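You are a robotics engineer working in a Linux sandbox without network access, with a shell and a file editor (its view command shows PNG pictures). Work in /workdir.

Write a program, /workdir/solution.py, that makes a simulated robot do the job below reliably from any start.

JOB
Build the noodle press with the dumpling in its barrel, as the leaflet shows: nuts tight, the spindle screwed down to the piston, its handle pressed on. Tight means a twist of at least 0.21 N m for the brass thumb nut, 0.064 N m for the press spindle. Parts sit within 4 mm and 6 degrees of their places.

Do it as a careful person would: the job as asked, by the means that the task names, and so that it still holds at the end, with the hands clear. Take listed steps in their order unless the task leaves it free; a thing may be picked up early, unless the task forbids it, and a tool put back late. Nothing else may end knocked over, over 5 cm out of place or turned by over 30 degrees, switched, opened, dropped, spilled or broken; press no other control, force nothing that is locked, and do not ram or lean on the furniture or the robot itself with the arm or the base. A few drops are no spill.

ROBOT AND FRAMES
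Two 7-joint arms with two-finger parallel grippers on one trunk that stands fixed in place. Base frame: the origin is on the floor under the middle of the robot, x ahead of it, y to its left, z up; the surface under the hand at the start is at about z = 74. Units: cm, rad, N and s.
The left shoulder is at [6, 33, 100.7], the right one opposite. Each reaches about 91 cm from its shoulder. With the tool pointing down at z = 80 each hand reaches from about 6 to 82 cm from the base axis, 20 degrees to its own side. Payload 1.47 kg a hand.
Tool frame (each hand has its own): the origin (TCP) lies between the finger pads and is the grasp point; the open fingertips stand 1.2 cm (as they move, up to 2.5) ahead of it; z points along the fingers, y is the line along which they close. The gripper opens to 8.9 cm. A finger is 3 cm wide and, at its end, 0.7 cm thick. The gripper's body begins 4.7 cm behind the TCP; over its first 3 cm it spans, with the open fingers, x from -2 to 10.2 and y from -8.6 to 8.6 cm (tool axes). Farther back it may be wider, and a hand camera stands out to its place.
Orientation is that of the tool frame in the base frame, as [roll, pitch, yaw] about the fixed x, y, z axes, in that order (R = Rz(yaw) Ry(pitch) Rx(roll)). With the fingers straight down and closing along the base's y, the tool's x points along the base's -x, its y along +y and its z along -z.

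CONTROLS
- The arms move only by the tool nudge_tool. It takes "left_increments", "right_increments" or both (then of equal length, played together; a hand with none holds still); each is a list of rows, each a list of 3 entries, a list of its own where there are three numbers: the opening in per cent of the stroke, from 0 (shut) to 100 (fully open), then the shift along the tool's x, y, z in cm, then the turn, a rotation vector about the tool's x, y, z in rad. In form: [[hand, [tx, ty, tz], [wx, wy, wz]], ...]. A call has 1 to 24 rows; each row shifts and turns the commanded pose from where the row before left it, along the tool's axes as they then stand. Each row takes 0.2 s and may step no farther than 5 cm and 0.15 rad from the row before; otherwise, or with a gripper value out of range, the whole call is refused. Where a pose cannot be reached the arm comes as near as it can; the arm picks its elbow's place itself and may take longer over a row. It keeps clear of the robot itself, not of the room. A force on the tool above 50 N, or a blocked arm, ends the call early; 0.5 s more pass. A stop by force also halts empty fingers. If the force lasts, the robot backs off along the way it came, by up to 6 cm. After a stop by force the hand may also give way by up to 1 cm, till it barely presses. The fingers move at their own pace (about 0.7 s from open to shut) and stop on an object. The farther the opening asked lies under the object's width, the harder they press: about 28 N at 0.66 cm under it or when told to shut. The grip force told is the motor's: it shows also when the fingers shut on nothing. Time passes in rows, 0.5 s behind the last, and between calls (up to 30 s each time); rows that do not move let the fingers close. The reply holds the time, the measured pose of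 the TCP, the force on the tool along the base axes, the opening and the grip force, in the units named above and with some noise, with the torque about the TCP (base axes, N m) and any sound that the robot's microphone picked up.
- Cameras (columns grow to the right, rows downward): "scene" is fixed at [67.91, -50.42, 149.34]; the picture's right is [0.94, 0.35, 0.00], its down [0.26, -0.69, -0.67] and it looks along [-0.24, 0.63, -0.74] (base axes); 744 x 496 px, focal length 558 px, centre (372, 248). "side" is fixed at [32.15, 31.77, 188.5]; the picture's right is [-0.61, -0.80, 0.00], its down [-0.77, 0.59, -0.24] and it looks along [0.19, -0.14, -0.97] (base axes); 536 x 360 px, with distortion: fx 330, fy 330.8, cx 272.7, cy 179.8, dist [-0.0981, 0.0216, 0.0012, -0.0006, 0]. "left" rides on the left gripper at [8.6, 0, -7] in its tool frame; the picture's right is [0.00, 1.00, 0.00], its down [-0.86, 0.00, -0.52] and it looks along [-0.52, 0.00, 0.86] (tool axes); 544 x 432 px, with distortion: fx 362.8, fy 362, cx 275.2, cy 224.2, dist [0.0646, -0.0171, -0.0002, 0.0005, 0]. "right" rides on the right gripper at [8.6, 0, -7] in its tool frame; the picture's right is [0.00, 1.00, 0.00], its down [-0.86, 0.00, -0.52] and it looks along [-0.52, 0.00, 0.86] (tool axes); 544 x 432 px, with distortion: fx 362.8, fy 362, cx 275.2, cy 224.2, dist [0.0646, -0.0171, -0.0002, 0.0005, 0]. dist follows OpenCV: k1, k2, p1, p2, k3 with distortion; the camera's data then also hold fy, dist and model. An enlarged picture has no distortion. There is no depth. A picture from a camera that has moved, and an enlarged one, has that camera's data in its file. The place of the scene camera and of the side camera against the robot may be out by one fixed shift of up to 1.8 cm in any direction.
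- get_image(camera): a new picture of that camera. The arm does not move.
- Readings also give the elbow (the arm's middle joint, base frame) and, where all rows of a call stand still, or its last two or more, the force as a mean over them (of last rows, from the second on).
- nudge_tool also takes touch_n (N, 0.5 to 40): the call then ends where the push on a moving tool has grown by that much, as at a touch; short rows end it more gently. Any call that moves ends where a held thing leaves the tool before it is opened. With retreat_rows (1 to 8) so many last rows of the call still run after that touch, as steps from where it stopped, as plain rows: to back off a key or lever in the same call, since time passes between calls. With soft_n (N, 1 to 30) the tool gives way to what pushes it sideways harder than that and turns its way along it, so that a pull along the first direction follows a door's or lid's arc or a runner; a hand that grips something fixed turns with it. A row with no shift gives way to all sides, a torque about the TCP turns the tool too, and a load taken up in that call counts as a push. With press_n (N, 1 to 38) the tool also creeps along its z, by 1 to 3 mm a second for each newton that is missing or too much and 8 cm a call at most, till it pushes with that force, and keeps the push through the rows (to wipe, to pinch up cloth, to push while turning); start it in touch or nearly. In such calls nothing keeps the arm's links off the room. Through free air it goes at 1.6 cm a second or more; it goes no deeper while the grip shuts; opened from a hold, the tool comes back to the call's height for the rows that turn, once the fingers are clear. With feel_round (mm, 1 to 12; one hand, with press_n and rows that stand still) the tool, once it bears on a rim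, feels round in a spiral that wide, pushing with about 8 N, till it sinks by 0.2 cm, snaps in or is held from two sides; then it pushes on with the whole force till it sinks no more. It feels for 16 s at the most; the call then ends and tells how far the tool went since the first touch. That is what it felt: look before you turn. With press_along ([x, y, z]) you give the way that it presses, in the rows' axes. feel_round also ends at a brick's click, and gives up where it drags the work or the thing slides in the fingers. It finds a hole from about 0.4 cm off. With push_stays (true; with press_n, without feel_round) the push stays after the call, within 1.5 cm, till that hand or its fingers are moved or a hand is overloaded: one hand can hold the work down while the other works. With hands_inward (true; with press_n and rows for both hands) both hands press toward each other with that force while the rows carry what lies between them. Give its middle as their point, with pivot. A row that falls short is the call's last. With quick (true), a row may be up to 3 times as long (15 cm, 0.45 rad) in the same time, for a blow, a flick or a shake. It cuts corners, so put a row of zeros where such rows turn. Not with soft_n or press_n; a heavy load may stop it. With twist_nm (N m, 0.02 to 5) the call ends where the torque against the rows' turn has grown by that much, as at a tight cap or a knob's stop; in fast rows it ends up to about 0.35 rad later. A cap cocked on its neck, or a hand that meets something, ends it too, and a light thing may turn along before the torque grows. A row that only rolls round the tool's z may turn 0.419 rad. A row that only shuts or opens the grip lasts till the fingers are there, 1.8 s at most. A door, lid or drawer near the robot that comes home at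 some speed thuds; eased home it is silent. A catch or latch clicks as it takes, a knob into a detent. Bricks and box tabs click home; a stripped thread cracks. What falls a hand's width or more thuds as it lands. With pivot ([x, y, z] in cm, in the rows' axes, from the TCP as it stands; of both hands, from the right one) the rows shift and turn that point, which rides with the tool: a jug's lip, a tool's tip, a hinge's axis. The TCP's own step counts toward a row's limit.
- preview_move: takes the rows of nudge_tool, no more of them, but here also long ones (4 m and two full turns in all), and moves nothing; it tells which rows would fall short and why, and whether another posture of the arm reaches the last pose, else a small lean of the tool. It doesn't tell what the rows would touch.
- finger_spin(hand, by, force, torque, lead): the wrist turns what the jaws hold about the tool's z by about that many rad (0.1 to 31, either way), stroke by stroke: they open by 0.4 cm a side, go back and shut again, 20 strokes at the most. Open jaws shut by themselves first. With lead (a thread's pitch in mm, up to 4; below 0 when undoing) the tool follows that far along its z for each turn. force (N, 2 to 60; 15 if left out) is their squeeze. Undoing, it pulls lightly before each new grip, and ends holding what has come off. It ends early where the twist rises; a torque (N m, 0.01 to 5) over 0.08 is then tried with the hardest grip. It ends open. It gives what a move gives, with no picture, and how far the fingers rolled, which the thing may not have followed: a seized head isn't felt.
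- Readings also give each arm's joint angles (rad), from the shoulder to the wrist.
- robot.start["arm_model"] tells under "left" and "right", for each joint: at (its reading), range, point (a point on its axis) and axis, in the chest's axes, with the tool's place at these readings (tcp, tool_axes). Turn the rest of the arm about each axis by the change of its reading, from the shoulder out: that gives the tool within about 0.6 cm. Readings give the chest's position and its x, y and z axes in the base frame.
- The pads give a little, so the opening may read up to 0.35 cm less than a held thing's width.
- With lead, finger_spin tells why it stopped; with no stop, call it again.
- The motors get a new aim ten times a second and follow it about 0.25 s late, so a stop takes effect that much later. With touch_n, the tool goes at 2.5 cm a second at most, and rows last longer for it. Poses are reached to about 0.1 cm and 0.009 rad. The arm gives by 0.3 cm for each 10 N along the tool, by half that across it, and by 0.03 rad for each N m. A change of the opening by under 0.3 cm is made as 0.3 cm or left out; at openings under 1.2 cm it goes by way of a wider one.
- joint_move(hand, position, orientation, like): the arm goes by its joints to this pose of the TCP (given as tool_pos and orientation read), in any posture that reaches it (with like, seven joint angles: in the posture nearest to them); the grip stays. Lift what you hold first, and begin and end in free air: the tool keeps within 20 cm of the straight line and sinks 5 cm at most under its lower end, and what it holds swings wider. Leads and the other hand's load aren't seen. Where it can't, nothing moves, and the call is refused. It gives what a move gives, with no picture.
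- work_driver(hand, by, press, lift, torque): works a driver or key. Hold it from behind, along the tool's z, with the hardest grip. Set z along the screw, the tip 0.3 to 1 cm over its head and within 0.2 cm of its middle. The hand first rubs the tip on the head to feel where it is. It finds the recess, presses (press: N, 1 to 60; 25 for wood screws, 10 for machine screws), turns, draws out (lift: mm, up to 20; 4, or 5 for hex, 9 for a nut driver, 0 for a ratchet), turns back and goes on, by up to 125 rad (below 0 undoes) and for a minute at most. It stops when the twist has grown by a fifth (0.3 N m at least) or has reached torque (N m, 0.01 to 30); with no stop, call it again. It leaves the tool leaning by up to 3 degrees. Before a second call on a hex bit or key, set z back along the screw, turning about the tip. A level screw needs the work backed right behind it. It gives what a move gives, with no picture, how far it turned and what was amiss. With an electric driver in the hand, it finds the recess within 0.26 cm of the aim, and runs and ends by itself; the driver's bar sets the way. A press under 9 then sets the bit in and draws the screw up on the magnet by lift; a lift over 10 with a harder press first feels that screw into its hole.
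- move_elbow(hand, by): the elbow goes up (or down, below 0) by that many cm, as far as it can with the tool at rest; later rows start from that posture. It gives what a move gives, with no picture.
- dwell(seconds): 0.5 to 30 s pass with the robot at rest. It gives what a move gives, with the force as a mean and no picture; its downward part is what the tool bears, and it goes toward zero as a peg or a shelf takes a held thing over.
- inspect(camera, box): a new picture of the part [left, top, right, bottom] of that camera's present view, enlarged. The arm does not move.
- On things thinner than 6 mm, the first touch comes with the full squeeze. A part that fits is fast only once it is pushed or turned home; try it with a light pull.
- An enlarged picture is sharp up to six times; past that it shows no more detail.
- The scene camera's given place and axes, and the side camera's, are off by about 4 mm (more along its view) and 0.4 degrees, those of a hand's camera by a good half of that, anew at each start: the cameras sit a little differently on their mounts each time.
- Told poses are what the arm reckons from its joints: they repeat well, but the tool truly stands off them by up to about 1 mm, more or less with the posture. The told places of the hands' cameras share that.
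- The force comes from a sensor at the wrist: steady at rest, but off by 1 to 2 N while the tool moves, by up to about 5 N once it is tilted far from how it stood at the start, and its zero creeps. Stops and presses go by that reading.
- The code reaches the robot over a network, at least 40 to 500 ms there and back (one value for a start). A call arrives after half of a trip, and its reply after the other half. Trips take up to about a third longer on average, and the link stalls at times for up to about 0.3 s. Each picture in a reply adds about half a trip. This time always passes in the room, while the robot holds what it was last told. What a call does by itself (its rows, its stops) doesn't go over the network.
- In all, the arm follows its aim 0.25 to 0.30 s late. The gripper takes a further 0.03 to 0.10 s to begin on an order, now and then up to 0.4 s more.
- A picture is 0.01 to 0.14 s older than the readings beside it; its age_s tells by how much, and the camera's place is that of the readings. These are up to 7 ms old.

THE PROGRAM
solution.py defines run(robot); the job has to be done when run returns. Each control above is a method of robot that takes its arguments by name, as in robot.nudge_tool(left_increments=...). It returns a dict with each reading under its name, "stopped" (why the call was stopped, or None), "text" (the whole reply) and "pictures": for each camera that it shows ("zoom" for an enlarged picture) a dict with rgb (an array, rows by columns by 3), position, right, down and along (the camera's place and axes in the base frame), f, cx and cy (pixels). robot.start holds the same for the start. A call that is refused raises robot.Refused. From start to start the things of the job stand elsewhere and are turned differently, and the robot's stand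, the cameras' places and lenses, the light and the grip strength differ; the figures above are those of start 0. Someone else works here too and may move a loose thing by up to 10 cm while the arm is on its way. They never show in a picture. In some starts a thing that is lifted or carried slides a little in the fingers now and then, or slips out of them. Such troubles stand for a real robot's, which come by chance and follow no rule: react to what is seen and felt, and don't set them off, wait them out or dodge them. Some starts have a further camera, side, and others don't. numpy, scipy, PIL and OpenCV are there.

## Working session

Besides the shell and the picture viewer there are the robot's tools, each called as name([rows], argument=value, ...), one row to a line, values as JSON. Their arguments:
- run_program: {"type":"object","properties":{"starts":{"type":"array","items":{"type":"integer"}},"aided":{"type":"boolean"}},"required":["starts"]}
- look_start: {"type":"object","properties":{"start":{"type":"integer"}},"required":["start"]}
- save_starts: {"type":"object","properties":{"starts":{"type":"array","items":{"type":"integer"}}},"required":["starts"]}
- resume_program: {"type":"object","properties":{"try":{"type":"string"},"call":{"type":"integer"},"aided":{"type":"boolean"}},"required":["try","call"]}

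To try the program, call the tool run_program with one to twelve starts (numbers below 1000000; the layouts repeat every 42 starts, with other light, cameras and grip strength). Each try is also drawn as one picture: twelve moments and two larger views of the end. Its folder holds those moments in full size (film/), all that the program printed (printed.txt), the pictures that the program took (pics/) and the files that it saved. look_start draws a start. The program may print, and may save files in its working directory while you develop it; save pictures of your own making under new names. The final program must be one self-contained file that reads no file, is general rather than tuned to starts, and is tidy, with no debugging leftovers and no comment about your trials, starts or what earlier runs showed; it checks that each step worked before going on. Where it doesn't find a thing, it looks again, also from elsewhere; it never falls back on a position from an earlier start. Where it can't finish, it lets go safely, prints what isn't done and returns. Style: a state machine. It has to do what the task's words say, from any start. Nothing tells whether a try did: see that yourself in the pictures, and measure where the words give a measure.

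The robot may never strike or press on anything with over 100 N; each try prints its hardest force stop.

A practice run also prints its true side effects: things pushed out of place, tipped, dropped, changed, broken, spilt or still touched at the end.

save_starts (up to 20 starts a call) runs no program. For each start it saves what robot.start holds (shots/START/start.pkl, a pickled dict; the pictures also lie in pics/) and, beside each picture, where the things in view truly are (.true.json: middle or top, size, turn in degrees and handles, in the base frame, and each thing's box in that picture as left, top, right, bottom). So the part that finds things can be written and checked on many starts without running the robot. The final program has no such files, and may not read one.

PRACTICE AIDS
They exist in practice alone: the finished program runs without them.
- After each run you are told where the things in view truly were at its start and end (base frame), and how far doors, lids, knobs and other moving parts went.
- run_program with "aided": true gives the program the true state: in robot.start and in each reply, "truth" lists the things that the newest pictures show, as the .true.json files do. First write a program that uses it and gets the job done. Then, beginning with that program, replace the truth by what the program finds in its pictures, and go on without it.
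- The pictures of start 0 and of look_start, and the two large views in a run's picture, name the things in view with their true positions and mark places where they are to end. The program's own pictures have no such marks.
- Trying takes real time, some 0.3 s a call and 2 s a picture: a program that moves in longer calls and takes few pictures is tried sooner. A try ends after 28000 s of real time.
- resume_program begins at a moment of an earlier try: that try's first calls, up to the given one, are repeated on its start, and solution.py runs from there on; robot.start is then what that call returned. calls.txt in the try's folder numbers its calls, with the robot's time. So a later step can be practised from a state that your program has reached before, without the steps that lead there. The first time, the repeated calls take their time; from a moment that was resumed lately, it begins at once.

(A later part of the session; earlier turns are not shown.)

```bash
cd /workdir; cat src/f_job.py | head -520
```

```text
# ----------------------------------------------------------------------------- the job

MOUNT_PLAY = np.array([0.3, 0.3, 0.3, 0.006, 0.006, 0.006])
IN_HOLDERS = ("leg", "spindle")
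PATIENCE = 7    # troubles with one part before the job is given up


class State(enum.Enum):
    SURVEY = enum.auto()        # find the trays and all parts
    CHOOSE = enum.auto()        # pick the next part, the hand and the grasp
    REACH = enum.auto()         # bring the hand up to the part
    GRASP = enum.auto()         # take it and lift it
    PUT_DOWN = enum.auto()      # stand it on a tray, to be taken anew
    ALIGN = enum.auto()         # carry it to the press and line it up
    SEAT = enum.auto()          # lower it into its place
    RELEASE = enum.auto()       # let go and draw back
    CHECK = enum.auto()         # see that it sits where it should
    SCREW = enum.auto()         # turn it tight
    PRESS = enum.auto()         # press it on from above
    RECOVER = enum.auto()       # get clear after trouble
    SEARCH = enum.auto()        # find a part that is not where it was
    FIND_PRESS = enum.auto()    # find the press where it has been moved
    GAUGE = enum.auto()         # feel how far a long part has slid in the fingers
    FINISH = enum.auto()
    GIVE_UP = enum.auto()
    END = enum.auto()


class Job:
    """The state machine: each state is the method of its name, which returns the next state."""

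    def __init__(self, robot):
        self.link = Link(robot)
        self.arms = [Arm(self.link, hand) for hand in ("right", "left")]
        self.arm = None         # the one at work; the other is parked
        self.scene = Scene()
        self.todo = [step for step in LEAFLET for _ in range(step.count)]
        self.part = self.plan = None
        self.origin = None      # where the held part was taken
        self.failed = []        # the plans that ran into trouble with this part, once for each trouble

    @property
    def step(self):
        return self.todo[0]

    def run(self, state=State.SURVEY):
        while state is not State.END:
            try:
                state = self.enter(state)
            except Trouble as trouble:
                print(f"{self.step.kind if self.todo else 'at the end'}: {trouble}")
                self.failed.append(self.plan)
                if state in (State.FINISH, State.GIVE_UP):
                    state = State.END
                elif state is State.SURVEY or len(self.failed) > PATIENCE + 1:
                    state = State.GIVE_UP
                else:
                    state = State.RECOVER

    def enter(self, state):
        return getattr(self, state.name.lower())()

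    # ------------------------------------------------------------------ moving and looking

    def park(self, arm):
        if norm(arm.pose.p - arm.parking.p) > 2:
            arm.move(*route(arm, arm.parking, self.scene))

    def travel(self, arm, goal, **options):
        """Moves a hand to goal round everything, with the other one out of the way."""
        if arm is not self.arm:
            if self.arm:
                self.park(self.arm)
            self.arm = arm
        if abs(arm.reading("joint angles")[2]) > 0.9 and not arm.load and norm(goal.p - arm.pose.p) > 15:
            self.park(arm)
            arm.unwind()
        arm.move(*route(arm, goal, self.scene), **options)

    def look_round(self, arm, target, stations):
        """Views of target from those (turn, lean, distance) stations that the arm reaches."""
        views = []
        for station in stations:
            pose = arm.viewpoint(target, *station)
            if arm.slack([pose])[0] > 0 and room(arm, self.scene.obstacles(arm.load), pose) > SAFE:
                self.travel(arm, pose)
                views.append(arm.look())
        return views

    def see_press(self, views):
        """Corrects the press's pose as this hand sees it; tells whether it is there."""
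        return follow_sliding(views, self.scene.press, 0.2, 5, self.scene.loose) > 0

    # ------------------------------------------------------------------------------ survey

    def survey(self):
        views = {arm: [arm.last_view] for arm in self.arms}
        for arm in self.arms:
            arm.unwind()
        for arm, y in zip(self.arms + self.arms[1:], (-20, 20, 58)):
            views[arm] += self.look_round(arm, np.array([52, y, TRAY]), [(0, 22, 44)])
        rounds = [[(95, 0, 45), (-95, 0, 45), (0, 30, 40)], [(50, 15, 41), (-50, 15, 41), (140, 0, 45)]]
        for stations in rounds:
            trays = find_trays(sum(views.values(), []), (54, 18), (40, 76))
            for arm in self.arms if trays else ():
                tray = min(trays, key=lambda tray: abs(tray.pose.p[1] - 40 * arm.side))
                views[arm] += self.look_round(arm, tray.pose(TRAY * UP), stations)
            self.take_stock(views)
            if not self.missing():
                return State.CHOOSE
        raise Trouble("not found: " + ", ".join(self.missing()))

    def surveyor(self, point):
        """The arm on whose side of the trays' middle a point lies; the left one has the foot, too."""
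        return self.arms[int(point[1] > np.mean([tray.pose.p[1] for tray in self.scene.trays]) - 9)]

    def missing(self):
        found = [body.kind for body in self.scene.bodies]
        return [kind for kind, count in [("foot", 1)] + [(step.kind, step.count) for step in LEAFLET]
                if found.count(kind) < count]

    def take_stock(self, views):
        """Finds the trays and the parts in both hands' views, and corrects the cameras' poses by them."""
        scene, every = self.scene, sum(views.values(), [])
        scene.loose, scene.press, scene.holders = [], [], []
        for kinds, reach in ((("foot", "dish", "plate", "cup", "barrel", "dumpling", "piston", "yoke", "nut"), 0.7),
                             (("leg", "sleeve", "spindle", "handle"), 0.3)):
            scene.trays = find_trays(every, (54, 18), (40, 76))
            if not scene.trays:
                return
            found = [each for kind in kinds for each in self.candidates(every, kind, (54, 18), (34, 70))]
            for score, body in sorted(found, key=lambda each: -each[0]):
                if score > FAINT and body.kind in self.missing() and scene.is_free(body):
                    (scene.press if body.kind == "foot" else scene.loose).append(body)
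            for arm in self.arms:
                own = [Group([body], [0.5, 0.5, 0, 0, 0, 0.05 * bool(body.shape.period)])
                       for body in scene.bodies if self.surveyor(body.pose.p) is arm]
                arm.mount = fit(views[arm], own, reach, scene.bodies, MOUNT_PLAY)
        for body in scene.press:
            body.pose = upright(body.pose.p, wrap(body.pose.yaw, THIRD))
        for body in scene.loose:
            if body.kind in (*IN_HOLDERS, "sleeve"):
                scene.holders.append(Body("holder", upright([*body.pose.p[:2], TRAY])))

    def candidates(self, views, kind, centre, span, anywhere=False):
        """Places where the views show a part standing: the foot on the table, all else on the trays."""
        def floor(places):
            depth = self.scene.depth(places)
            on_tray = np.where((depth > 1) & (kind != "foot"), TRAY + 0.1 * (kind in IN_HOLDERS), np.nan)
            return np.where(depth < (-5 if kind == "foot" else -1 if anywhere else -math.inf), TABLE, on_tray)

        most = 4 + (STEPS[kind].count if kind in STEPS else -2)
        found = search(views, kind, Pose(), centre, span, floor, most, self.scene.bodies)
        for _, body in found if kind in IN_HOLDERS else ():
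            body.pose = upright(body.pose.p, max(self.scene.trays, key=lambda tray: tray.depth(body.pose.p)).pose.yaw)
        return found

    # --------------------------------------------------------------------- fetching a part

    def choose(self):
        if not self.todo:
            return State.FINISH
        if self.part not in self.scene.loose:
            self.part = min((body for body in self.scene.loose if body.kind == self.step.kind),
                            key=lambda body: norm(body.pose.p - self.scene.press[0].pose.p))
        self.plan = plan_for(self.arms, self.step, self.part, self.scene, list(filter(None, self.failed)))
        return State.REACH

    def reach(self):
        arm, part, scene = self.plan.arm, self.part, self.scene
        arm.grip(self.step.opening)
        for height, step in ((3, 0.3), (0, 0.15)):
            self.travel(arm, self.plan.take.near(part.pose) + height * UP)
            seen = follow_sliding([arm.look()], [part], step, 4, scene.loose + scene.press)
            if seen <= (FAINT if part.kind in IN_HOLDERS else CLEAR):
                raise Trouble("it is not where it was")
        return State.GRASP

    def come_in(self, grasp):
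        """Brings the open fingers round the part, feeling for anything in their way."""
        arm, near, goal = self.arm, grasp.near(self.part.pose), self.part.pose @ grasp.pose
        arm.follow([near, *arm.between(near, goal, 0.5)], touch_n=7)
        if norm(arm.pose.p - goal.p) > 0.3:
            raise Trouble("the fingers met something on their way in")

    def is_held(self):
        """Whether the part is between the fingers."""
        return (abs(self.arm.width - self.step.width) < 0.3 + 0.15 * self.step.width
                and self.arm.reading("gripper_force") > 0.55)

    def check_hold(self):
        if not self.is_held():
            raise Trouble("it is not in the fingers")

    def grasp(self):
        arm, self.origin = self.arm, self.part.pose
        self.come_in(self.plan.take)
        for width in self.step.squeeze:
            arm.grip(width)
        self.check_hold()
        arm.take(self.part)
        arm.hold.p[1] = self.plan.take.pose.inverse().p[1]
        arm.move(arm.pose + 3.5 * UP, step=0.8)
        self.check_hold()
        return State.PUT_DOWN if self.plan.spot else State.ALIGN

    def see_load(self):
        """Takes a view, and corrects the held part's pose by it: it may have slid down or along the pads."""
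        self.check_hold()
        arm, view = self.arm, self.arm.look()
        along = polar(1, heading(arm.pose.R[:, 1]) + math.pi / 2)
        slides = [Pose(shift * along) for shift in np.arange(-1.6, 1.7, 0.2)]
        slides += [Pose(-shift * UP) for shift in np.arange(0.2, 2.7, 0.15) if not self.step.probes]
        play = [0.2, 0.1, 0.1, 0.03, 0.02, 0.003] if self.step.kind == "dish" else [0.2, 0.05, 0.03, 0.003, 0.02, 0.003]
        track([view], [arm.load], arm.pose, play, slides, 0.2, 0.1, self.scene.press)
        arm.take(arm.load)
        return view

    def put_down(self):
        spot = self.plan.spot
        self.travel(self.arm, self.plan.tool(spot) + 4.5 * UP)
        self.see_load()
        self.arm.move(self.plan.tool(spot) + 3.1 * UP)
        self.arm.creep(-3.6 * UP, 5, 0.15)
        self.let_go()
        self.part.pose = upright([*self.part.pose.p[:2], spot.p[2]], self.part.pose.yaw)
        return State.CHOOSE

    def let_go(self):
        """Opens the fingers and draws them back along their axis."""
        arm = self.arm
        arm.load = None
        arm.grip(self.step.opening)
        arm.follow(arm.between(arm.pose, arm.pose @ Pose(-self.step.back * UP), 1.5))

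    # ---------------------------------------------------------------------- building it in

    def gap(self):
        """How far the part is above its place."""
        return self.part.pose.p[2] - self.scene.place(self.step).p[2]

    def hover(self, height, aside=Pose()):
        """The tool pose that holds the part that far above where it meets its guide."""
        return self.plan.tool(self.scene.place(self.step) @ aside) + (self.step.entry + height) * UP

    def lower(self, gap, touch, pace):
        """Lowers the held part to that gap, or until it meets that force."""
        if self.gap() > gap:
            self.arm.creep((gap - self.gap()) * UP, touch, pace)
        self.check_hold()

    def see_place(self, view):
        """Corrects the poses of the press and of the part's guides; tells whether the press is there."""
        if not self.see_press([view]):
            return False
        guides, frame = self.scene.guides(self.step), upright(self.scene.press[0].pose.p)
        if guides[0].kind != "foot":
            fit([view], [Group(guides, [0.05, 0.05, 0, 0, 0, 0.002], frame)], 0.25, self.scene.bodies)
        return True

    def align(self):
        arm, scene, hover = self.arm, self.scene, self.hover(3.5)
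        shifts = sorted(itertools.product((0, -3), (0, 3, -3, 6, -6), (0, 3)), key=norm)
        tools = [hover + (hover.R @ [x, y, 0] * [1, 1, 0] + z * UP) for x, y, z in shifts]
        self.travel(arm, lookout(arm, tools, scene.aims(self.step), scene) or hover)
        if not self.see_place(self.see_load()):
            return State.FIND_PRESS
        self.travel(arm, self.hover(0.9), step=0.4, touch_n=7)
        view = self.see_load()
        if visible(scene.aims(self.step), view, scene.bodies).mean() > 0.2 and not self.see_place(view):
            raise Trouble("the press does not show")
        return State.SEAT

    def seat(self):
        arm, step = self.arm, self.step
        inside = max(step.entry - 0.9, 0)
        tries = [Pose(), *(Pose(polar(0.16, k * math.pi / 3)) for k in (0, 3, 1, 4, 2, 5))]
        if step.kind in ("leg", "plate", "yoke"):
            tries += [upright(yaw=side * (0.07 if step.kind == "leg" else 0.02)) for side in (1, -1)]
        self.link.heard.clear()
        for aside in tries:
            if not arm.follow([self.hover(1.1, aside), self.hover(0.5, aside)], touch_n=7):
                self.lower(inside - 0.1, 5, 0.1)
            self.check_hold()
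            if self.gap() < (step.entry + inside) / 2:
                break
        else:
            raise Trouble("it does not go in")
        for _ in range(3):
            if self.gap() > 1:
                self.lower(0.7, 10, 0.5)
        for _ in range(2):
            self.lower(-0.6 - step.push / 30 if step.push else 0, step.push or 4, 0.1)
            if self.gap() < 0.25:
                break
        if not -0.45 < self.gap() < min(max(step.entry - 0.9, 0.45), 2.6):
            raise Trouble("it does not come to rest in its place")
        return State.RELEASE

    def release(self):
        scene, part = self.scene, self.part
        self.let_go()
        part.pose = scene.place(self.step)
        if part.kind == "dumpling":
            part.pose.p[2] = scene.built("barrel")[0].pose.p[2]
        scene.loose.remove(part)
        scene.press.append(part)
        return State.CHECK

    def inspect_press(self, aims):
        """A view of the press from where the hand sees the most of some points."""
        arm, stations = self.arm, itertools.product((24, 32), (0, 15, 30, -15), (0, 40, -40, 80, -80, 120, -120))
        tools = [arm.viewpoint(aims.mean(0), turn, lean, distance) for distance, lean, turn in stations]
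        tools.sort(key=lambda tool: norm(tool.p - arm.pose.p) + 10 * abs(arm.turn(tool) - arm.turn(arm.pose)))
        if tool := lookout(arm, tools, aims, self.scene):
            self.travel(arm, tool)
        return arm.look()

    def check(self):
        part, scene = self.part, self.scene
        crown = part.skin[part.shape.skin[:, 2] > part.shape.height - 0.1] + 0.1 * UP
        views = [self.arm.look(), self.inspect_press(np.r_[crown, *[[leg.top + UP] * 4 for leg in scene.built("leg")]])]
        if not self.see_press(views):
            return State.FIND_PRESS
        found, others = Body(part.kind, part.pose), [body for body in scene.bodies if body is not part]
        fit(views, [Group([found], [0.3, 0.3, 0.3, 0.04, 0.04, 0])], 0.5, others)
        seen = max(likeness([view], [found], others) or 0 for view in views) > 0.36
        seen = seen and (part.kind != "dumpling" or is_pale(views[1:], found, 20))
        off = found.middle - part.middle
        snapped = part.kind == "handle" and "snap" in self.link.heard
        if not seen or not snapped and (norm(off[:2]) > 0.33 or abs(off[2]) > 0.55 or found.pose.tilt > 0.09):
            scene.press.remove(part)
            scene.loose.append(part)
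            part.pose = upright(found.pose.p, found.pose.yaw)
            raise Trouble("it is not in its place")
        if self.step.thread:
            return State.SCREW
        return State.PRESS if part.kind == "handle" and not snapped else self.done()

    def done(self):
        self.todo.pop(0)
        self.failed = []
        return State.CHOOSE

    # ------------------------------------------------------------------------ making it fast

    def screw(self):
        part, step, thread = self.part, self.step, self.step.thread
        arm, run = plan_strokes(self.arms, step, part.pose, self.scene.obstacles(part))
        arm.grip(step.opening)
        self.travel(arm, run[0].near(part.pose))
        if not self.see_press([arm.look()]):
            return State.FIND_PRESS
        self.come_in(run[0])
        home = self.scene.press[0].pose.p[2] + thread.home
        turned, stopped, tight = 0.0, False, False
        while not tight:
            if turned > 70:
                raise Trouble("it does not get tight")
            idle = arm.reading("ft_torque")[2]
            arm.grip(0)
            self.check_hold()
            before = arm.turn(arm.pose)
            if stopped:
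                stopped, tight = False, self.withstands(idle + thread.tight + 0.07)
            else:
                stopped = self.stroke(run, part.pose.p[2] - home < 1.2 * thread.pitch)
            angle = before - arm.turn(arm.pose)
            turned += angle
            part.pose.p[2] = max(home, part.pose.p[2] - angle * thread.pitch / (2 * math.pi))
            if not tight:
                arm.grip(step.opening)
                self.swing_back(run)
        if part.pose.p[2] - home > 0.4 * (step.seat - thread.home):
            raise Trouble("it jams before it is down")
        self.let_go()
        part.pose.p[2] = home
        return self.done()

    def stroke(self, run, slowly):
        """Turns the held part clockwise as far as the wrist goes; tells whether the twist stopped it."""
        arm, thread, span = self.arm, self.step.thread, rad(15) * (len(run) - 1)
        sink, twist = -(0.1 + span * thread.pitch / (4 * math.pi)) * UP, thread.tight + 0.13
        if run[0].lean:
            poses = [self.part.pose @ grasp.pose + sink for grasp in run]
            return arm.follow([pose for a, b in zip([arm.pose, *poses], poses) for pose in arm.between(a, b)],
                              twist_nm=twist)
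        count = math.ceil(span / (0.13 if slowly else 0.3))
        arm.nudge([(sink @ arm.pose.R, STILL)])
        return arm.nudge([(STILL, span / count * UP)] * count, twist_nm=twist)

    def withstands(self, twist):
        """Turns the held part on by small steps; tells whether the twist, read at rest, gets that high."""
        arm, axis = self.arm, upright(self.part.pose.p)
        step = arm.pose.inverse() @ axis @ upright(yaw=-0.1) @ axis.inverse() @ arm.pose
        for _ in range(9):
            arm.nudge([(step.p, rotvec(step.R))])
            if arm.reading("ft_torque")[2] >= twist:
                return True
        return False

    def swing_back(self, run):
        """Brings the open fingers back to the start of a stroke."""
        arm, poses = self.arm, [self.part.pose @ grasp.pose for grasp in reversed(run)]
        if run[0].lean:
            arm.move(*[pose for pose in poses[:-1] if arm.turn(pose) > arm.turn(arm.pose)], poses[-1])
        else:
            angle = arm.turn(poses[-1]) - arm.turn(arm.pose)
            count = max(1, math.ceil(angle / 0.4))
            arm.nudge([(STILL, -angle / count * UP)] * count)
            arm.follow([poses[-1]])

    def press(self):
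        """Presses on the handle's hub with the shut fingers until it snaps on."""
        arm, tools = self.arm, [self.part.pose @ grasp.pose for grasp in grasps(self.step, (0, 10, -10, 20, -20))]
        tools = [Pose(self.part.top + 1.5 * UP - fingertip(0) * tool.R[:, 2], tool.R) for tool in tools]
        arm.grip(0)
        self.travel(arm, next((tool for tool, slack in zip(tools, arm.slack(tools)) if slack > 0), tools[0]))
        if arm.creep(-2.3 * UP, 6, 0.1):
            for force in (22, 30, 38):
                if "snap" not in self.link.heard:
                    arm.press_down(force)
        arm.move(arm.pose + 4 * UP)
        arm.grip(self.step.opening)
        if "snap" not in self.link.heard:
            raise Trouble("it does not snap on")
        return State.CHECK

    # ----------------------------------------------------------------------------- trouble

    def recover(self):
        arm, part, step, scene = self.arm, self.part, self.step, self.scene
        over = arm.load and norm((part.pose.p - scene.place(step).p)[:2]) < 1.5
        if arm.load and self.is_held():
            if over and self.gap() < step.entry + 3:
                arm.move(arm.pose + (step.entry + 3.5 - self.gap()) * UP, step=0.8)
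            if len(self.failed) > PATIENCE:
                return State.GIVE_UP
            if not step.probes and self.failed.count(self.plan) > 1:
                self.plan = Plan(arm, self.plan.take, self.plan.take, self.origin)
            return State.PUT_DOWN if self.plan.spot else State.GAUGE if step.probes and over else State.ALIGN
        if over:
            return State.RELEASE
        arm.load = None
        if clearance(scene.obstacles(), arm.pose, arm.width) < SAFE:
            self.let_go()
        if len(self.failed) > PATIENCE:
            return State.GIVE_UP
        return State.CHECK if part in scene.press else State.SEARCH

    def search(self):
        """Looks round where the part was last, then round the trays and the press."""
        part, scene = self.part, self.scene
        for target, span in [(part.pose.p, 16), *[(each.pose.p, 26) for each in scene.trays + scene.press[:1]]]:
            target = np.array([*target[:2], TRAY])
            arm = min(self.arms, key=lambda arm: norm(target - arm.shoulder))
            arm.grip(STROKE)
            views = self.look_round(arm, target, [(70, 10, 42), (-70, 10, 42), (0, 30, 40)])
            scene.loose.remove(part)
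            found = self.candidates(views, part.kind, target, (span, span), anywhere=True)
            found = [each for each in found if each[0] > FAINT and scene.is_free(each[1])]
            scene.loose.append(part)
            if found:
                part.pose = max(found, key=lambda each: each[0])[1].pose
                return State.CHOOSE
        raise Trouble("it is nowhere to be seen")

    def find_press(self):
        scene = self.scene
        views = self.look_round(self.arm, scene.press[0].pose.p, [(0, 20, 48), (60, 10, 48), (-60, 10, 48)])
        for step, count in ((0.8, 15), (0.4, 3)):
            follow_sliding(views, scene.press, step, count, scene.loose)
        raise Trouble("the press has been moved" if self.see_press(views) else "the press is nowhere to be seen")

    def gauge(self):
        arm, step, place = self.arm, self.step, self.scene.place(self.step)
        arm.hold = self.plan.take.pose.inverse()
        points, spots = self.scene.obstacles(arm.load), [place @ Pose(probe) for probe in step.probes]
        spot = max(spots, key=lambda spot: clearance(points, self.plan.tool(spot), arm.width))
        self.travel(arm, self.plan.tool(spot) + (step.entry + 3.5) * UP)
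        if not arm.creep(-(step.entry + 4) * UP, 5, 0.12):
            raise Trouble("its lower end meets nothing")
        self.check_hold()
        arm.load.pose = arm.load.pose + (spot.p[2] - arm.load.pose.p[2]) * UP
        arm.take(arm.load)
        arm.move(arm.pose + (step.entry + 3.5) * UP)
        return State.ALIGN

    # ----------------------------------------------------------------------------- the end

    def finish(self):
        print("The noodle press is built.")
        for arm in self.arms:
            self.park(arm)
        return State.END

    def give_up(self):
        print("Not done:", ", ".join(step.kind for step in self.todo))
        arm = self.arm
        if arm and arm.load:
            with contextlib.suppress(Trouble):
                self.travel(arm, self.origin @ arm.hold.inverse() + 4.5 * UP)
            arm.creep((TABLE - 0.5 - arm.load.pose.p[2]) * UP, 5, 0.2)
            self.let_go()
        for arm in self.arms:
            self.park(arm)
        return State.END


def run(robot):
    Job(robot).run()
```

```bash
cd /workdir; cat src/d_arm.py src/e_plan.py
```

```text
# -------------------------------------------------------------------------------- arms

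STROKE = 8.89   # the fingers' widest opening
STILL = [0.0, 0.0, 0.0]


class Trouble(Exception):
    """Something did not go as planned."""


class Link:
    """The robot, its latest readings and the sounds that it has heard."""

    def __init__(self, robot):
        self.robot, self.reply, self.heard = robot, robot.start, set()

    def call(self, control, **arguments):
        try:
            reply = getattr(self.robot, control)(**arguments)
        except self.robot.Refused as refusal:
            raise Trouble(f"{control} was refused: {refusal}") from refusal
        for sounds in re.findall(r"heard: (.*)", reply["text"]):
            self.heard.update(re.findall(r"\w+", sounds))
        self.reply = {**self.reply, "stopped": None, **reply}
        return self.reply


class Arm:
    """One arm with its hand, its camera and the part that it holds."""

    def __init__(self, link, hand):
        self.link, self.hand, self.side = link, hand, 1 if hand == "left" else -1
        start = link.robot.start
        chest, model = Pose(start["chest position"], np.array(start["chest axes"]).T), start["arm_model"][hand]
        self.zero, self.pivots = np.array(model["at"]), chest(model["point"])
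        self.axes = np.array(model["axis"]) @ chest.R.T / norm(model["axis"], axis=1, keepdims=True)
        self.tool = chest @ Pose(model["tcp"], np.array(model["tool_axes"]).T)
        self.shoulder = self.pivots[0]
        self.parking = Pose([*(self.shoulder + polar(46, self.side * 0.6))[:2], 110], tool_axes(self.side * 0.6))
        self.mount = np.zeros(6)    # the correction of the camera's pose
        self.asked = STROKE
        self.load = None            # the held Body
        self.hold = None            # and its pose in the tool frame
        self.last_view = self.view()

    def reading(self, name):
        return self.link.reply[f"{self.hand}_{name}"]

    @property
    def pose(self):
        return Pose(self.reading("tool_pos"), Rotation.from_euler("xyz", self.reading("orientation")).as_matrix())

    @property
    def width(self):
        return self.reading("width")

    def azimuth(self, point):
        return heading(point - self.shoulder)

    def turn(self, pose):
        """The side that the camera is on, from straight away from the shoulder."""
        return wrap(Pose(R=pose.R * [1, -1, -1]).yaw - self.azimuth(pose.p))

    def joints(self, poses):
        """Joint angles with the elbow up for tool poses; not a number where there are none."""
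        p, R = np.array([pose.p for pose in poses]), np.array([pose.R for pose in poses])
        q = np.array([[-self.side * self.azimuth(pose.p), 0.2, 0, 1.8, 0, 1.2, self.side * self.turn(pose)]
                      for pose in poses])
        for _ in range(16):
            turned, shift, lines = np.tile(np.eye(3), (len(q), 1, 1)), np.zeros((len(q), 3)), []
            for pivot, axis, angles in zip(self.pivots, self.axes, (q - self.zero).T):
                pivot, axis = turned @ pivot + shift, turned @ axis
                spin = rot(axis * angles[:, None])
                turned, shift = spin @ turned, np.einsum("nij,nj->ni", spin, shift - pivot) + pivot
                lines.append((pivot, axis))
            reached = turned @ self.tool.p + shift
            error = np.c_[(p - reached) / 30, rotvec(R @ (turned @ self.tool.R).transpose(0, 2, 1))]
            solved = norm(error, axis=1) < 0.004
            if solved.all():
                break
            rates = np.stack([np.c_[np.cross(axis, reached - pivot) / 30, axis] for pivot, axis in lines], 1)
            rates[:, 2] = 0
            change = np.linalg.solve(rates @ rates.transpose(0, 2, 1) + 3e-4 * np.eye(7), rates @ error[..., None])
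            q += change[..., 0] / np.maximum(1, np.abs(change).max(1) / 0.4)
        return np.where(solved[:, None], q, np.nan)

    def slack(self, poses):
        """How far the joints stay from awkward angles at tool poses; below zero where they do not."""
        q = self.joints(poses).T
        return np.nan_to_num(np.min([q[3] - 0.62, 1.5 - np.abs(q[4]), q[5] - 0.2, 2.75 - np.abs(q[6])], 0), nan=-1)

    def between(self, a, b, step=4.0):
        """Poses from a to b, a row apart, turning the way round that the wrist can."""
        yaw = self.turn(b) - self.turn(a) + wrap(self.azimuth(b.p) - self.azimuth(a.p))
        rest = rotvec(a.R.T @ rot(-yaw * UP) @ b.R)
        count = max(1, math.ceil(max(norm(b.p - a.p) / step, (abs(yaw) + norm(rest)) / 0.14)))
        return [Pose(a.p + t * (b.p - a.p), rot(t * yaw * UP) @ a.R @ rot(t * rest))
                for t in np.arange(1, count + 1) / count]

    def call(self, control, **arguments):
        """Works a control, keeps track of the load, and tells whether the call was cut short."""
        reply = self.link.call(control, **arguments)
        if self.load:
            self.load.pose = self.pose @ self.hold
        return bool(reply["stopped"])

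    def nudge(self, steps, **options):
        """Plays (shift, turn) steps; tells whether they were cut short."""
        rows = [[100 * self.asked / STROKE, list(map(float, shift)), list(map(float, turn))] for shift, turn in steps]
        return any(self.call("nudge_tool", **{f"{self.hand}_increments": rows[k:k + 24]}, **options)
                   for k in range(0, len(rows), 24))

    def follow(self, poses, **options):
        steps = [a.inverse() @ b for a, b in zip([self.pose, *poses], poses)]
        return self.nudge([(step.p, rotvec(step.R)) for step in steps], **options)

    def move(self, *goals, step=4.0, **options):
        """Goes through the goals in straight lines, and makes sure that it got there."""
        stops = [self.pose, *goals]
        stopped = self.follow([pose for a, b in zip(stops, goals) for pose in self.between(a, b, step)], **options)
        for _ in range(2):
            miss = self.pose.inverse() @ goals[-1]
            if norm(miss.p) < 0.25 and norm(rotvec(miss.R)) < 0.02:
                return
            if stopped or norm(miss.p) > 4:
                break
            stopped = self.follow(self.between(self.pose, goals[-1], 1.0))
        if stopped or norm(miss.p) > 1:
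            raise Trouble(f"the {self.hand} hand fell short: {self.link.reply['stopped']}")

    def creep(self, shift, touch, step):
        """Shifts the hand until it meets a force; tells whether it did."""
        return self.follow(self.between(self.pose, self.pose + shift, step), touch_n=touch)

    def press_down(self, force):
        self.nudge([(STILL, STILL)] * 12, press_n=force, press_along=(-UP @ self.pose.R).tolist())

    def grip(self, width):
        self.asked = min(max(float(width), 0.0), STROKE)
        self.nudge([(STILL, STILL)])

    def take(self, body):
        self.load, self.hold = body, self.pose.inverse() @ body.pose

    def unwind(self):
        """Goes to the parking place by the joints, which brings the elbow up."""
        self.move(self.pose + max(0, self.parking.p[2] - self.pose.p[2]) * UP)
        self.call("joint_move", hand=self.hand, position=self.parking.p.tolist(),
                  orientation=Rotation.from_matrix(self.parking.R).as_euler("xyz").tolist(),
                  like=self.joints([self.parking])[0].tolist())

    def view(self):
        """The view in the latest reply."""
        return View(self.link.reply["pictures"][self.hand], self.pose, self.width, self.mount)

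    def look(self):
        self.call("get_image", camera=self.hand)
        self.last_view = self.view()
        return self.last_view

    def viewpoint(self, target, turn, lean, distance):
        """The tool pose from which the camera looks at target."""
        R = tool_axes(self.azimuth(target) + rad(turn), rad(lean))
        return Pose(target - R @ (CAMERA + distance * SIGHT), R)


# ---------------------------------------------------------------------------- planning

SAFE = 2.2   # the gap that a travelling hand keeps to everything


class Scene:
    """What is known to stand on the table."""

    def __init__(self):
        self.trays = []
        self.loose = []     # parts that are still to be built in
        self.press = []     # the foot, and the parts on it in their order
        self.holders = []

    @property
    def bodies(self):
        return self.loose + self.press + self.holders

    def built(self, kind):
        return [body for body in self.press if body.kind == kind]

    def depth(self, points):
        """How far inside a tray points lie."""
        return np.max([tray.depth(points) for tray in self.trays], 0)

    def is_free(self, body):
        """Whether nothing else is known to be where a body is."""
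        return all(a.shape.distance(a.pose.local(b.skin)).min() > 0.15
                   for other in self.loose + self.press if other is not body
                   and norm(other.middle - body.middle) < 25 for a, b in ((body, other), (other, body)))

    def obstacles(self, *but):
        """Points on all but some bodies, on the trays' rims, and on the leaflet that leans behind them."""
        points = [body.skin for body in self.bodies if body not in but]
        for tray in self.trays:
            sheet = grid((15, 0), (15, 40), 2.0, 0).reshape(-1, 3)
            sheet = np.c_[tray.half[0] + 2.5 + 0.45 * sheet[:, 0], sheet[:, 1], TABLE + sheet[:, 0]]
            points += [tray.rim, tray.pose(sheet)]
        return np.concatenate(points or [np.zeros((1, 3))])

    def guides(self, step):
        """The bodies that the step's next part goes on or in."""
        guides, number = self.built(step.guide), len(self.built(step.kind))
        return guides[number:number + 1] if len(guides) == step.count else guides

    def place(self, step):
        """Where the step's next part is let go."""
        foot, guides = self.press[0].pose, self.guides(step)
        number = len(self.built(step.kind))
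        middle, yaw = np.mean([guide.top for guide in guides], 0), foot.yaw
        if step.kind == "leg":
            middle, yaw = foot(CORNERS[number]), yaw + number * THIRD
        elif len(guides) == 3:
            yaw += np.mean([wrap(heading(leg.top - middle) - yaw, THIRD) for leg in guides])
        return upright([*middle[:2], foot.p[2] + step.seat], yaw)

    def aims(self, step):
        """The points of the guides that the step's next part meets first."""
        points = np.concatenate([guide.skin for guide in self.guides(step)])
        gaps = SHAPES[step.kind].distance((self.place(step) + step.entry * UP).local(points))
        return points[gaps < gaps.min() + 0.5] + 0.1 * UP

    def spots(self, part):
        """Free places on the trays where a part can be put down, nearest to the press first."""
        places = np.concatenate([tray.pose(grid((0, 0), tray.half - part.shape.radius - 2, 2.5, TRAY).reshape(-1, 3))
                                 for tray in self.trays])
        for body in self.bodies:
            if body is not part:
                places = places[norm((places - body.middle)[:, :2], axis=1) > body.shape.radius + part.shape.radius + 3]
        return sorted(places, key=lambda place: norm(place - self.press[0].pose.p))


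def clearance(points, tool, width):
    """The gap between a hand and the nearest of some points, up to 3 cm."""
    boxes, local = hand_boxes(width), tool.local(points)
    local = local[((local > boxes.min((0, 1)) - 3) & (local < boxes.max((0, 1)) + 3)).all(1)]
    outside = np.maximum(boxes[:, 0, None] - local, local - boxes[:, 1, None])
    return norm(np.maximum(outside, 0), axis=-1).min(initial=3.0)


def lowest(tool, width):
    """The height of a hand's lowest corner."""
    boxes = hand_boxes(width)
    return tool.p[2] + (boxes * tool.R[2]).min(1).sum(1).min()


def room(arm, points, tool):
    """The gap round a hand and its load at a tool pose, up to 3 cm."""
    gaps = [clearance(points, tool, arm.width), lowest(tool, arm.width) - TRAY]
    if arm.load:
        shape, pose = arm.load.shape, tool @ arm.hold
        local = pose.local(points)
        local = local[((local > shape.skin.min(0) - 3) & (local < shape.skin.max(0) + 3)).all(1)]
        gaps += [shape.distance(local).min(initial=3.0), pose(shape.skin)[:, 2].min() - TRAY]
    return min(gaps)


def lookout(arm, tools, aims, scene):
    """The tool pose from which a hand sees the most of some points, the earlier ones preferred."""
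    points, others = scene.obstacles(arm.load), [body for body in scene.press if body is not arm.load]
    best = (-math.inf, None)
    for k, (tool, slack) in enumerate(zip(tools, arm.slack(tools))):
        if slack > 0 and room(arm, points, tool) > SAFE:
            load = [Body(arm.load.kind, tool @ arm.hold)] if arm.load else []
            worth = visible(aims, arm.last_view.at(tool), others + load).mean() - 0.2 * k / len(tools)
            best = max(best, (worth, tool), key=lambda each: each[0])
    return best[1]


def route(arm, goal, scene):
    """Poses that take an arm and its load up, across and down to goal, clear of everything."""
    start, gap = arm.pose, functools.partial(room, arm, scene.obstacles(arm.load))

    @functools.cache
    def passable(a, b, margin):
        poses = [a, *arm.between(a, b, 1.8 * margin)]
        if norm((a.p - b.p)[:2]) < 1 and norm(rotvec(a.R.T @ b.R)) < 0.1:
            margin = min(gap(a), gap(b), margin) - 0.4
        return all(gap(pose) >= margin for pose in poses) and (arm.slack(poses[1:]) > -0.15).all()

    rises = (0, 2, 5, 9, 13, 18, 24)
    line = arm.between(start, goal, 1.0)
    middle = line[len(line) // 2]
    inward = polar(1, arm.azimuth(middle.p) + math.pi)
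    vias = [[middle + pull * inward + (z - middle.p[2]) * UP] for pull in (0, 10, 20) for z in (96, 102, 107, 113)]
    ways = [[first, *via, last, goal] for first, via, last in itertools.product(
        [start + rise * UP for rise in rises], [[], *vias], [goal + rise * UP for rise in rises])]
    ways.sort(key=lambda way: norm(np.diff([pose.p for pose in [start, *way]], axis=0), axis=1).sum())
    for margin, way in itertools.product((SAFE, SAFE / 2), ways):
        if all(passable(a, b, margin) for a, b in zip([start, *way], way)):
            return way
    raise Trouble(f"the {arm.hand} hand finds no free way")


@dataclass
class Grasp:
    """A tool pose in a part's frame. Grasps of one family hold the part alike."""
    pose: Pose
    lean: float
    facing: float
    family: tuple
    back: float     # how far along its axis the hand comes in

    def near(self, pose):
        """The tool pose before the hand comes in on a part in that pose."""
        return pose @ self.pose @ Pose(-self.back * UP)


def grasps(step, leans):
    """The ways to hold a step's part."""
    shape, reach = SHAPES[step.kind], fingertip(step.width)
    period = 90 if step.kind == "leg" else round(math.degrees(shape.period)) or 15
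    facings = {"plate": range(30, 360, 60), "handle": (90, 270)}.get(step.kind, range(0, 360, 15))
    inset = min(1.5, (shape.height - step.tips) / 2)
    for lean, facing in itertools.product(leans, facings):
        R = tool_axes(rad(facing), rad(lean))
        pads = (step.tips - inset * R[2, 2] + 1.5 * abs(R[2, 0])) * UP
        if step.kind == "plate":
            pads = pads + polar(3.93, rad(facing + (90 if facing % 120 == 90 else -90)))
        elif step.kind == "dish":
            R = tool_axes(rad(facing), roll=-math.copysign(DISH_WALL, lean))
            pads = polar(4.26, heading(-R[:, 2]), step.tips) - inset * R[:, 2]
        yield Grasp(Pose(pads - (reach - inset) * R[:, 2], R), lean, rad(facing), (lean, facing % period), step.back)


def easiest(arm, step, pose, points, above):
    """For each family, the arm's easiest (cost, grasp) on a part in a pose, also when that far above it."""
    options, best = list(grasps(step, step.leans)), {}
    tools = [[pose @ grasp.pose, grasp.near(pose), pose @ grasp.pose + above * UP] for grasp in options]
    slacks = arm.slack(sum(tools, [])).reshape(-1, 3).min(1)
    for grasp, (tool, near, _), slack in zip(options, tools, slacks):
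        if slack > 0:
            gap = min(clearance(points, each, step.opening) for each in (tool, near))
            cost = (abs(grasp.lean) / 30 + 3 * max(0.5 - slack, 0) + 2 * max(1.2 - gap, 0) - 0.2 * gap
                    + 0.15 * abs(arm.turn(tool)) + 0.01 * norm(tool.p - arm.shoulder))
            if gap > 0.15 and cost < best.get(grasp.family, (math.inf,))[0]:
                best[grasp.family] = (cost, grasp)
    return best


@dataclass(eq=False)
class Plan:
    """An arm takes a part with one grasp, so that it has the other where it lets go."""
    arm: Arm
    take: Grasp
    put: Grasp
    spot: Pose = None   # where the part is put down; None: it goes on the press

    def tool(self, place):
        """The tool pose that brings the held part to a place."""
        return place @ upright(yaw=self.put.facing - self.take.facing) @ self.arm.hold.inverse()


def plan_for(arms, step, part, scene, failed):
    """The easiest way to get a part to the press, by way of a free spot if no arm reaches both."""
    def pairs(takes, puts):
        return [(takes[arm][family][0] + puts[arm][family][0]
                 + 0.4 * sum(plan.arm is arm and plan.take.family == family for plan in failed),
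                 arm, takes[arm][family][1], puts[arm][family][1])
                for arm in takes for family in takes[arm].keys() & puts[arm].keys()]

    def options(pose, above):
        return {arm: easiest(arm, step, pose, points, above) for arm in arms}

    points, place = scene.obstacles(part, *scene.built("barrel")), scene.place(step)
    over = max(body.top[2] for body in scene.press) + SAFE - place.p[2] if step.kind != "leg" else 6
    takes, puts = options(part.pose, 6), options(place, over)
    if direct := pairs(takes, puts):
        return Plan(*min(direct, key=lambda pair: pair[0])[1:])
    for spot in scene.spots(part)[:40:2] if step.kind not in ("leg", "spindle") else ():
        spot = upright(spot, part.pose.yaw)
        there = options(spot, 6)
        if pairs(there, puts) and (first := pairs(takes, there)):
            return Plan(*min(first, key=lambda pair: pair[0])[1:], spot)
    raise Trouble(f"no hand can bring the {step.kind} to the press")


def plan_strokes(arms, step, pose, points):
    """The arm that turns a threaded part the farthest in a stroke, and its grasps from start to end."""
    for lean in (0, 5, 10, 15):
        runs = []
        for arm in arms:
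            options = sorted(grasps(step, [lean]), key=lambda grasp: -arm.turn(pose @ grasp.pose))
            tools = [pose @ grasp.pose for grasp in options]
            slacks = np.minimum(arm.slack(tools), arm.slack([grasp.near(pose) for grasp in options]))
            usable = [slack > 0 and clearance(points, tool, step.opening) > 0.5 for slack, tool in zip(slacks, tools)]
            runs += [(arm, [grasp for _, grasp in run])
                     for good, run in itertools.groupby(zip(usable, options), lambda each: each[0]) if good]
        arm, run = max(runs, key=lambda each: len(each[1]), default=(None, []))
        if len(run) > 5:
            return arm, run
    raise Trouble(f"no hand can turn the {step.kind}")
```

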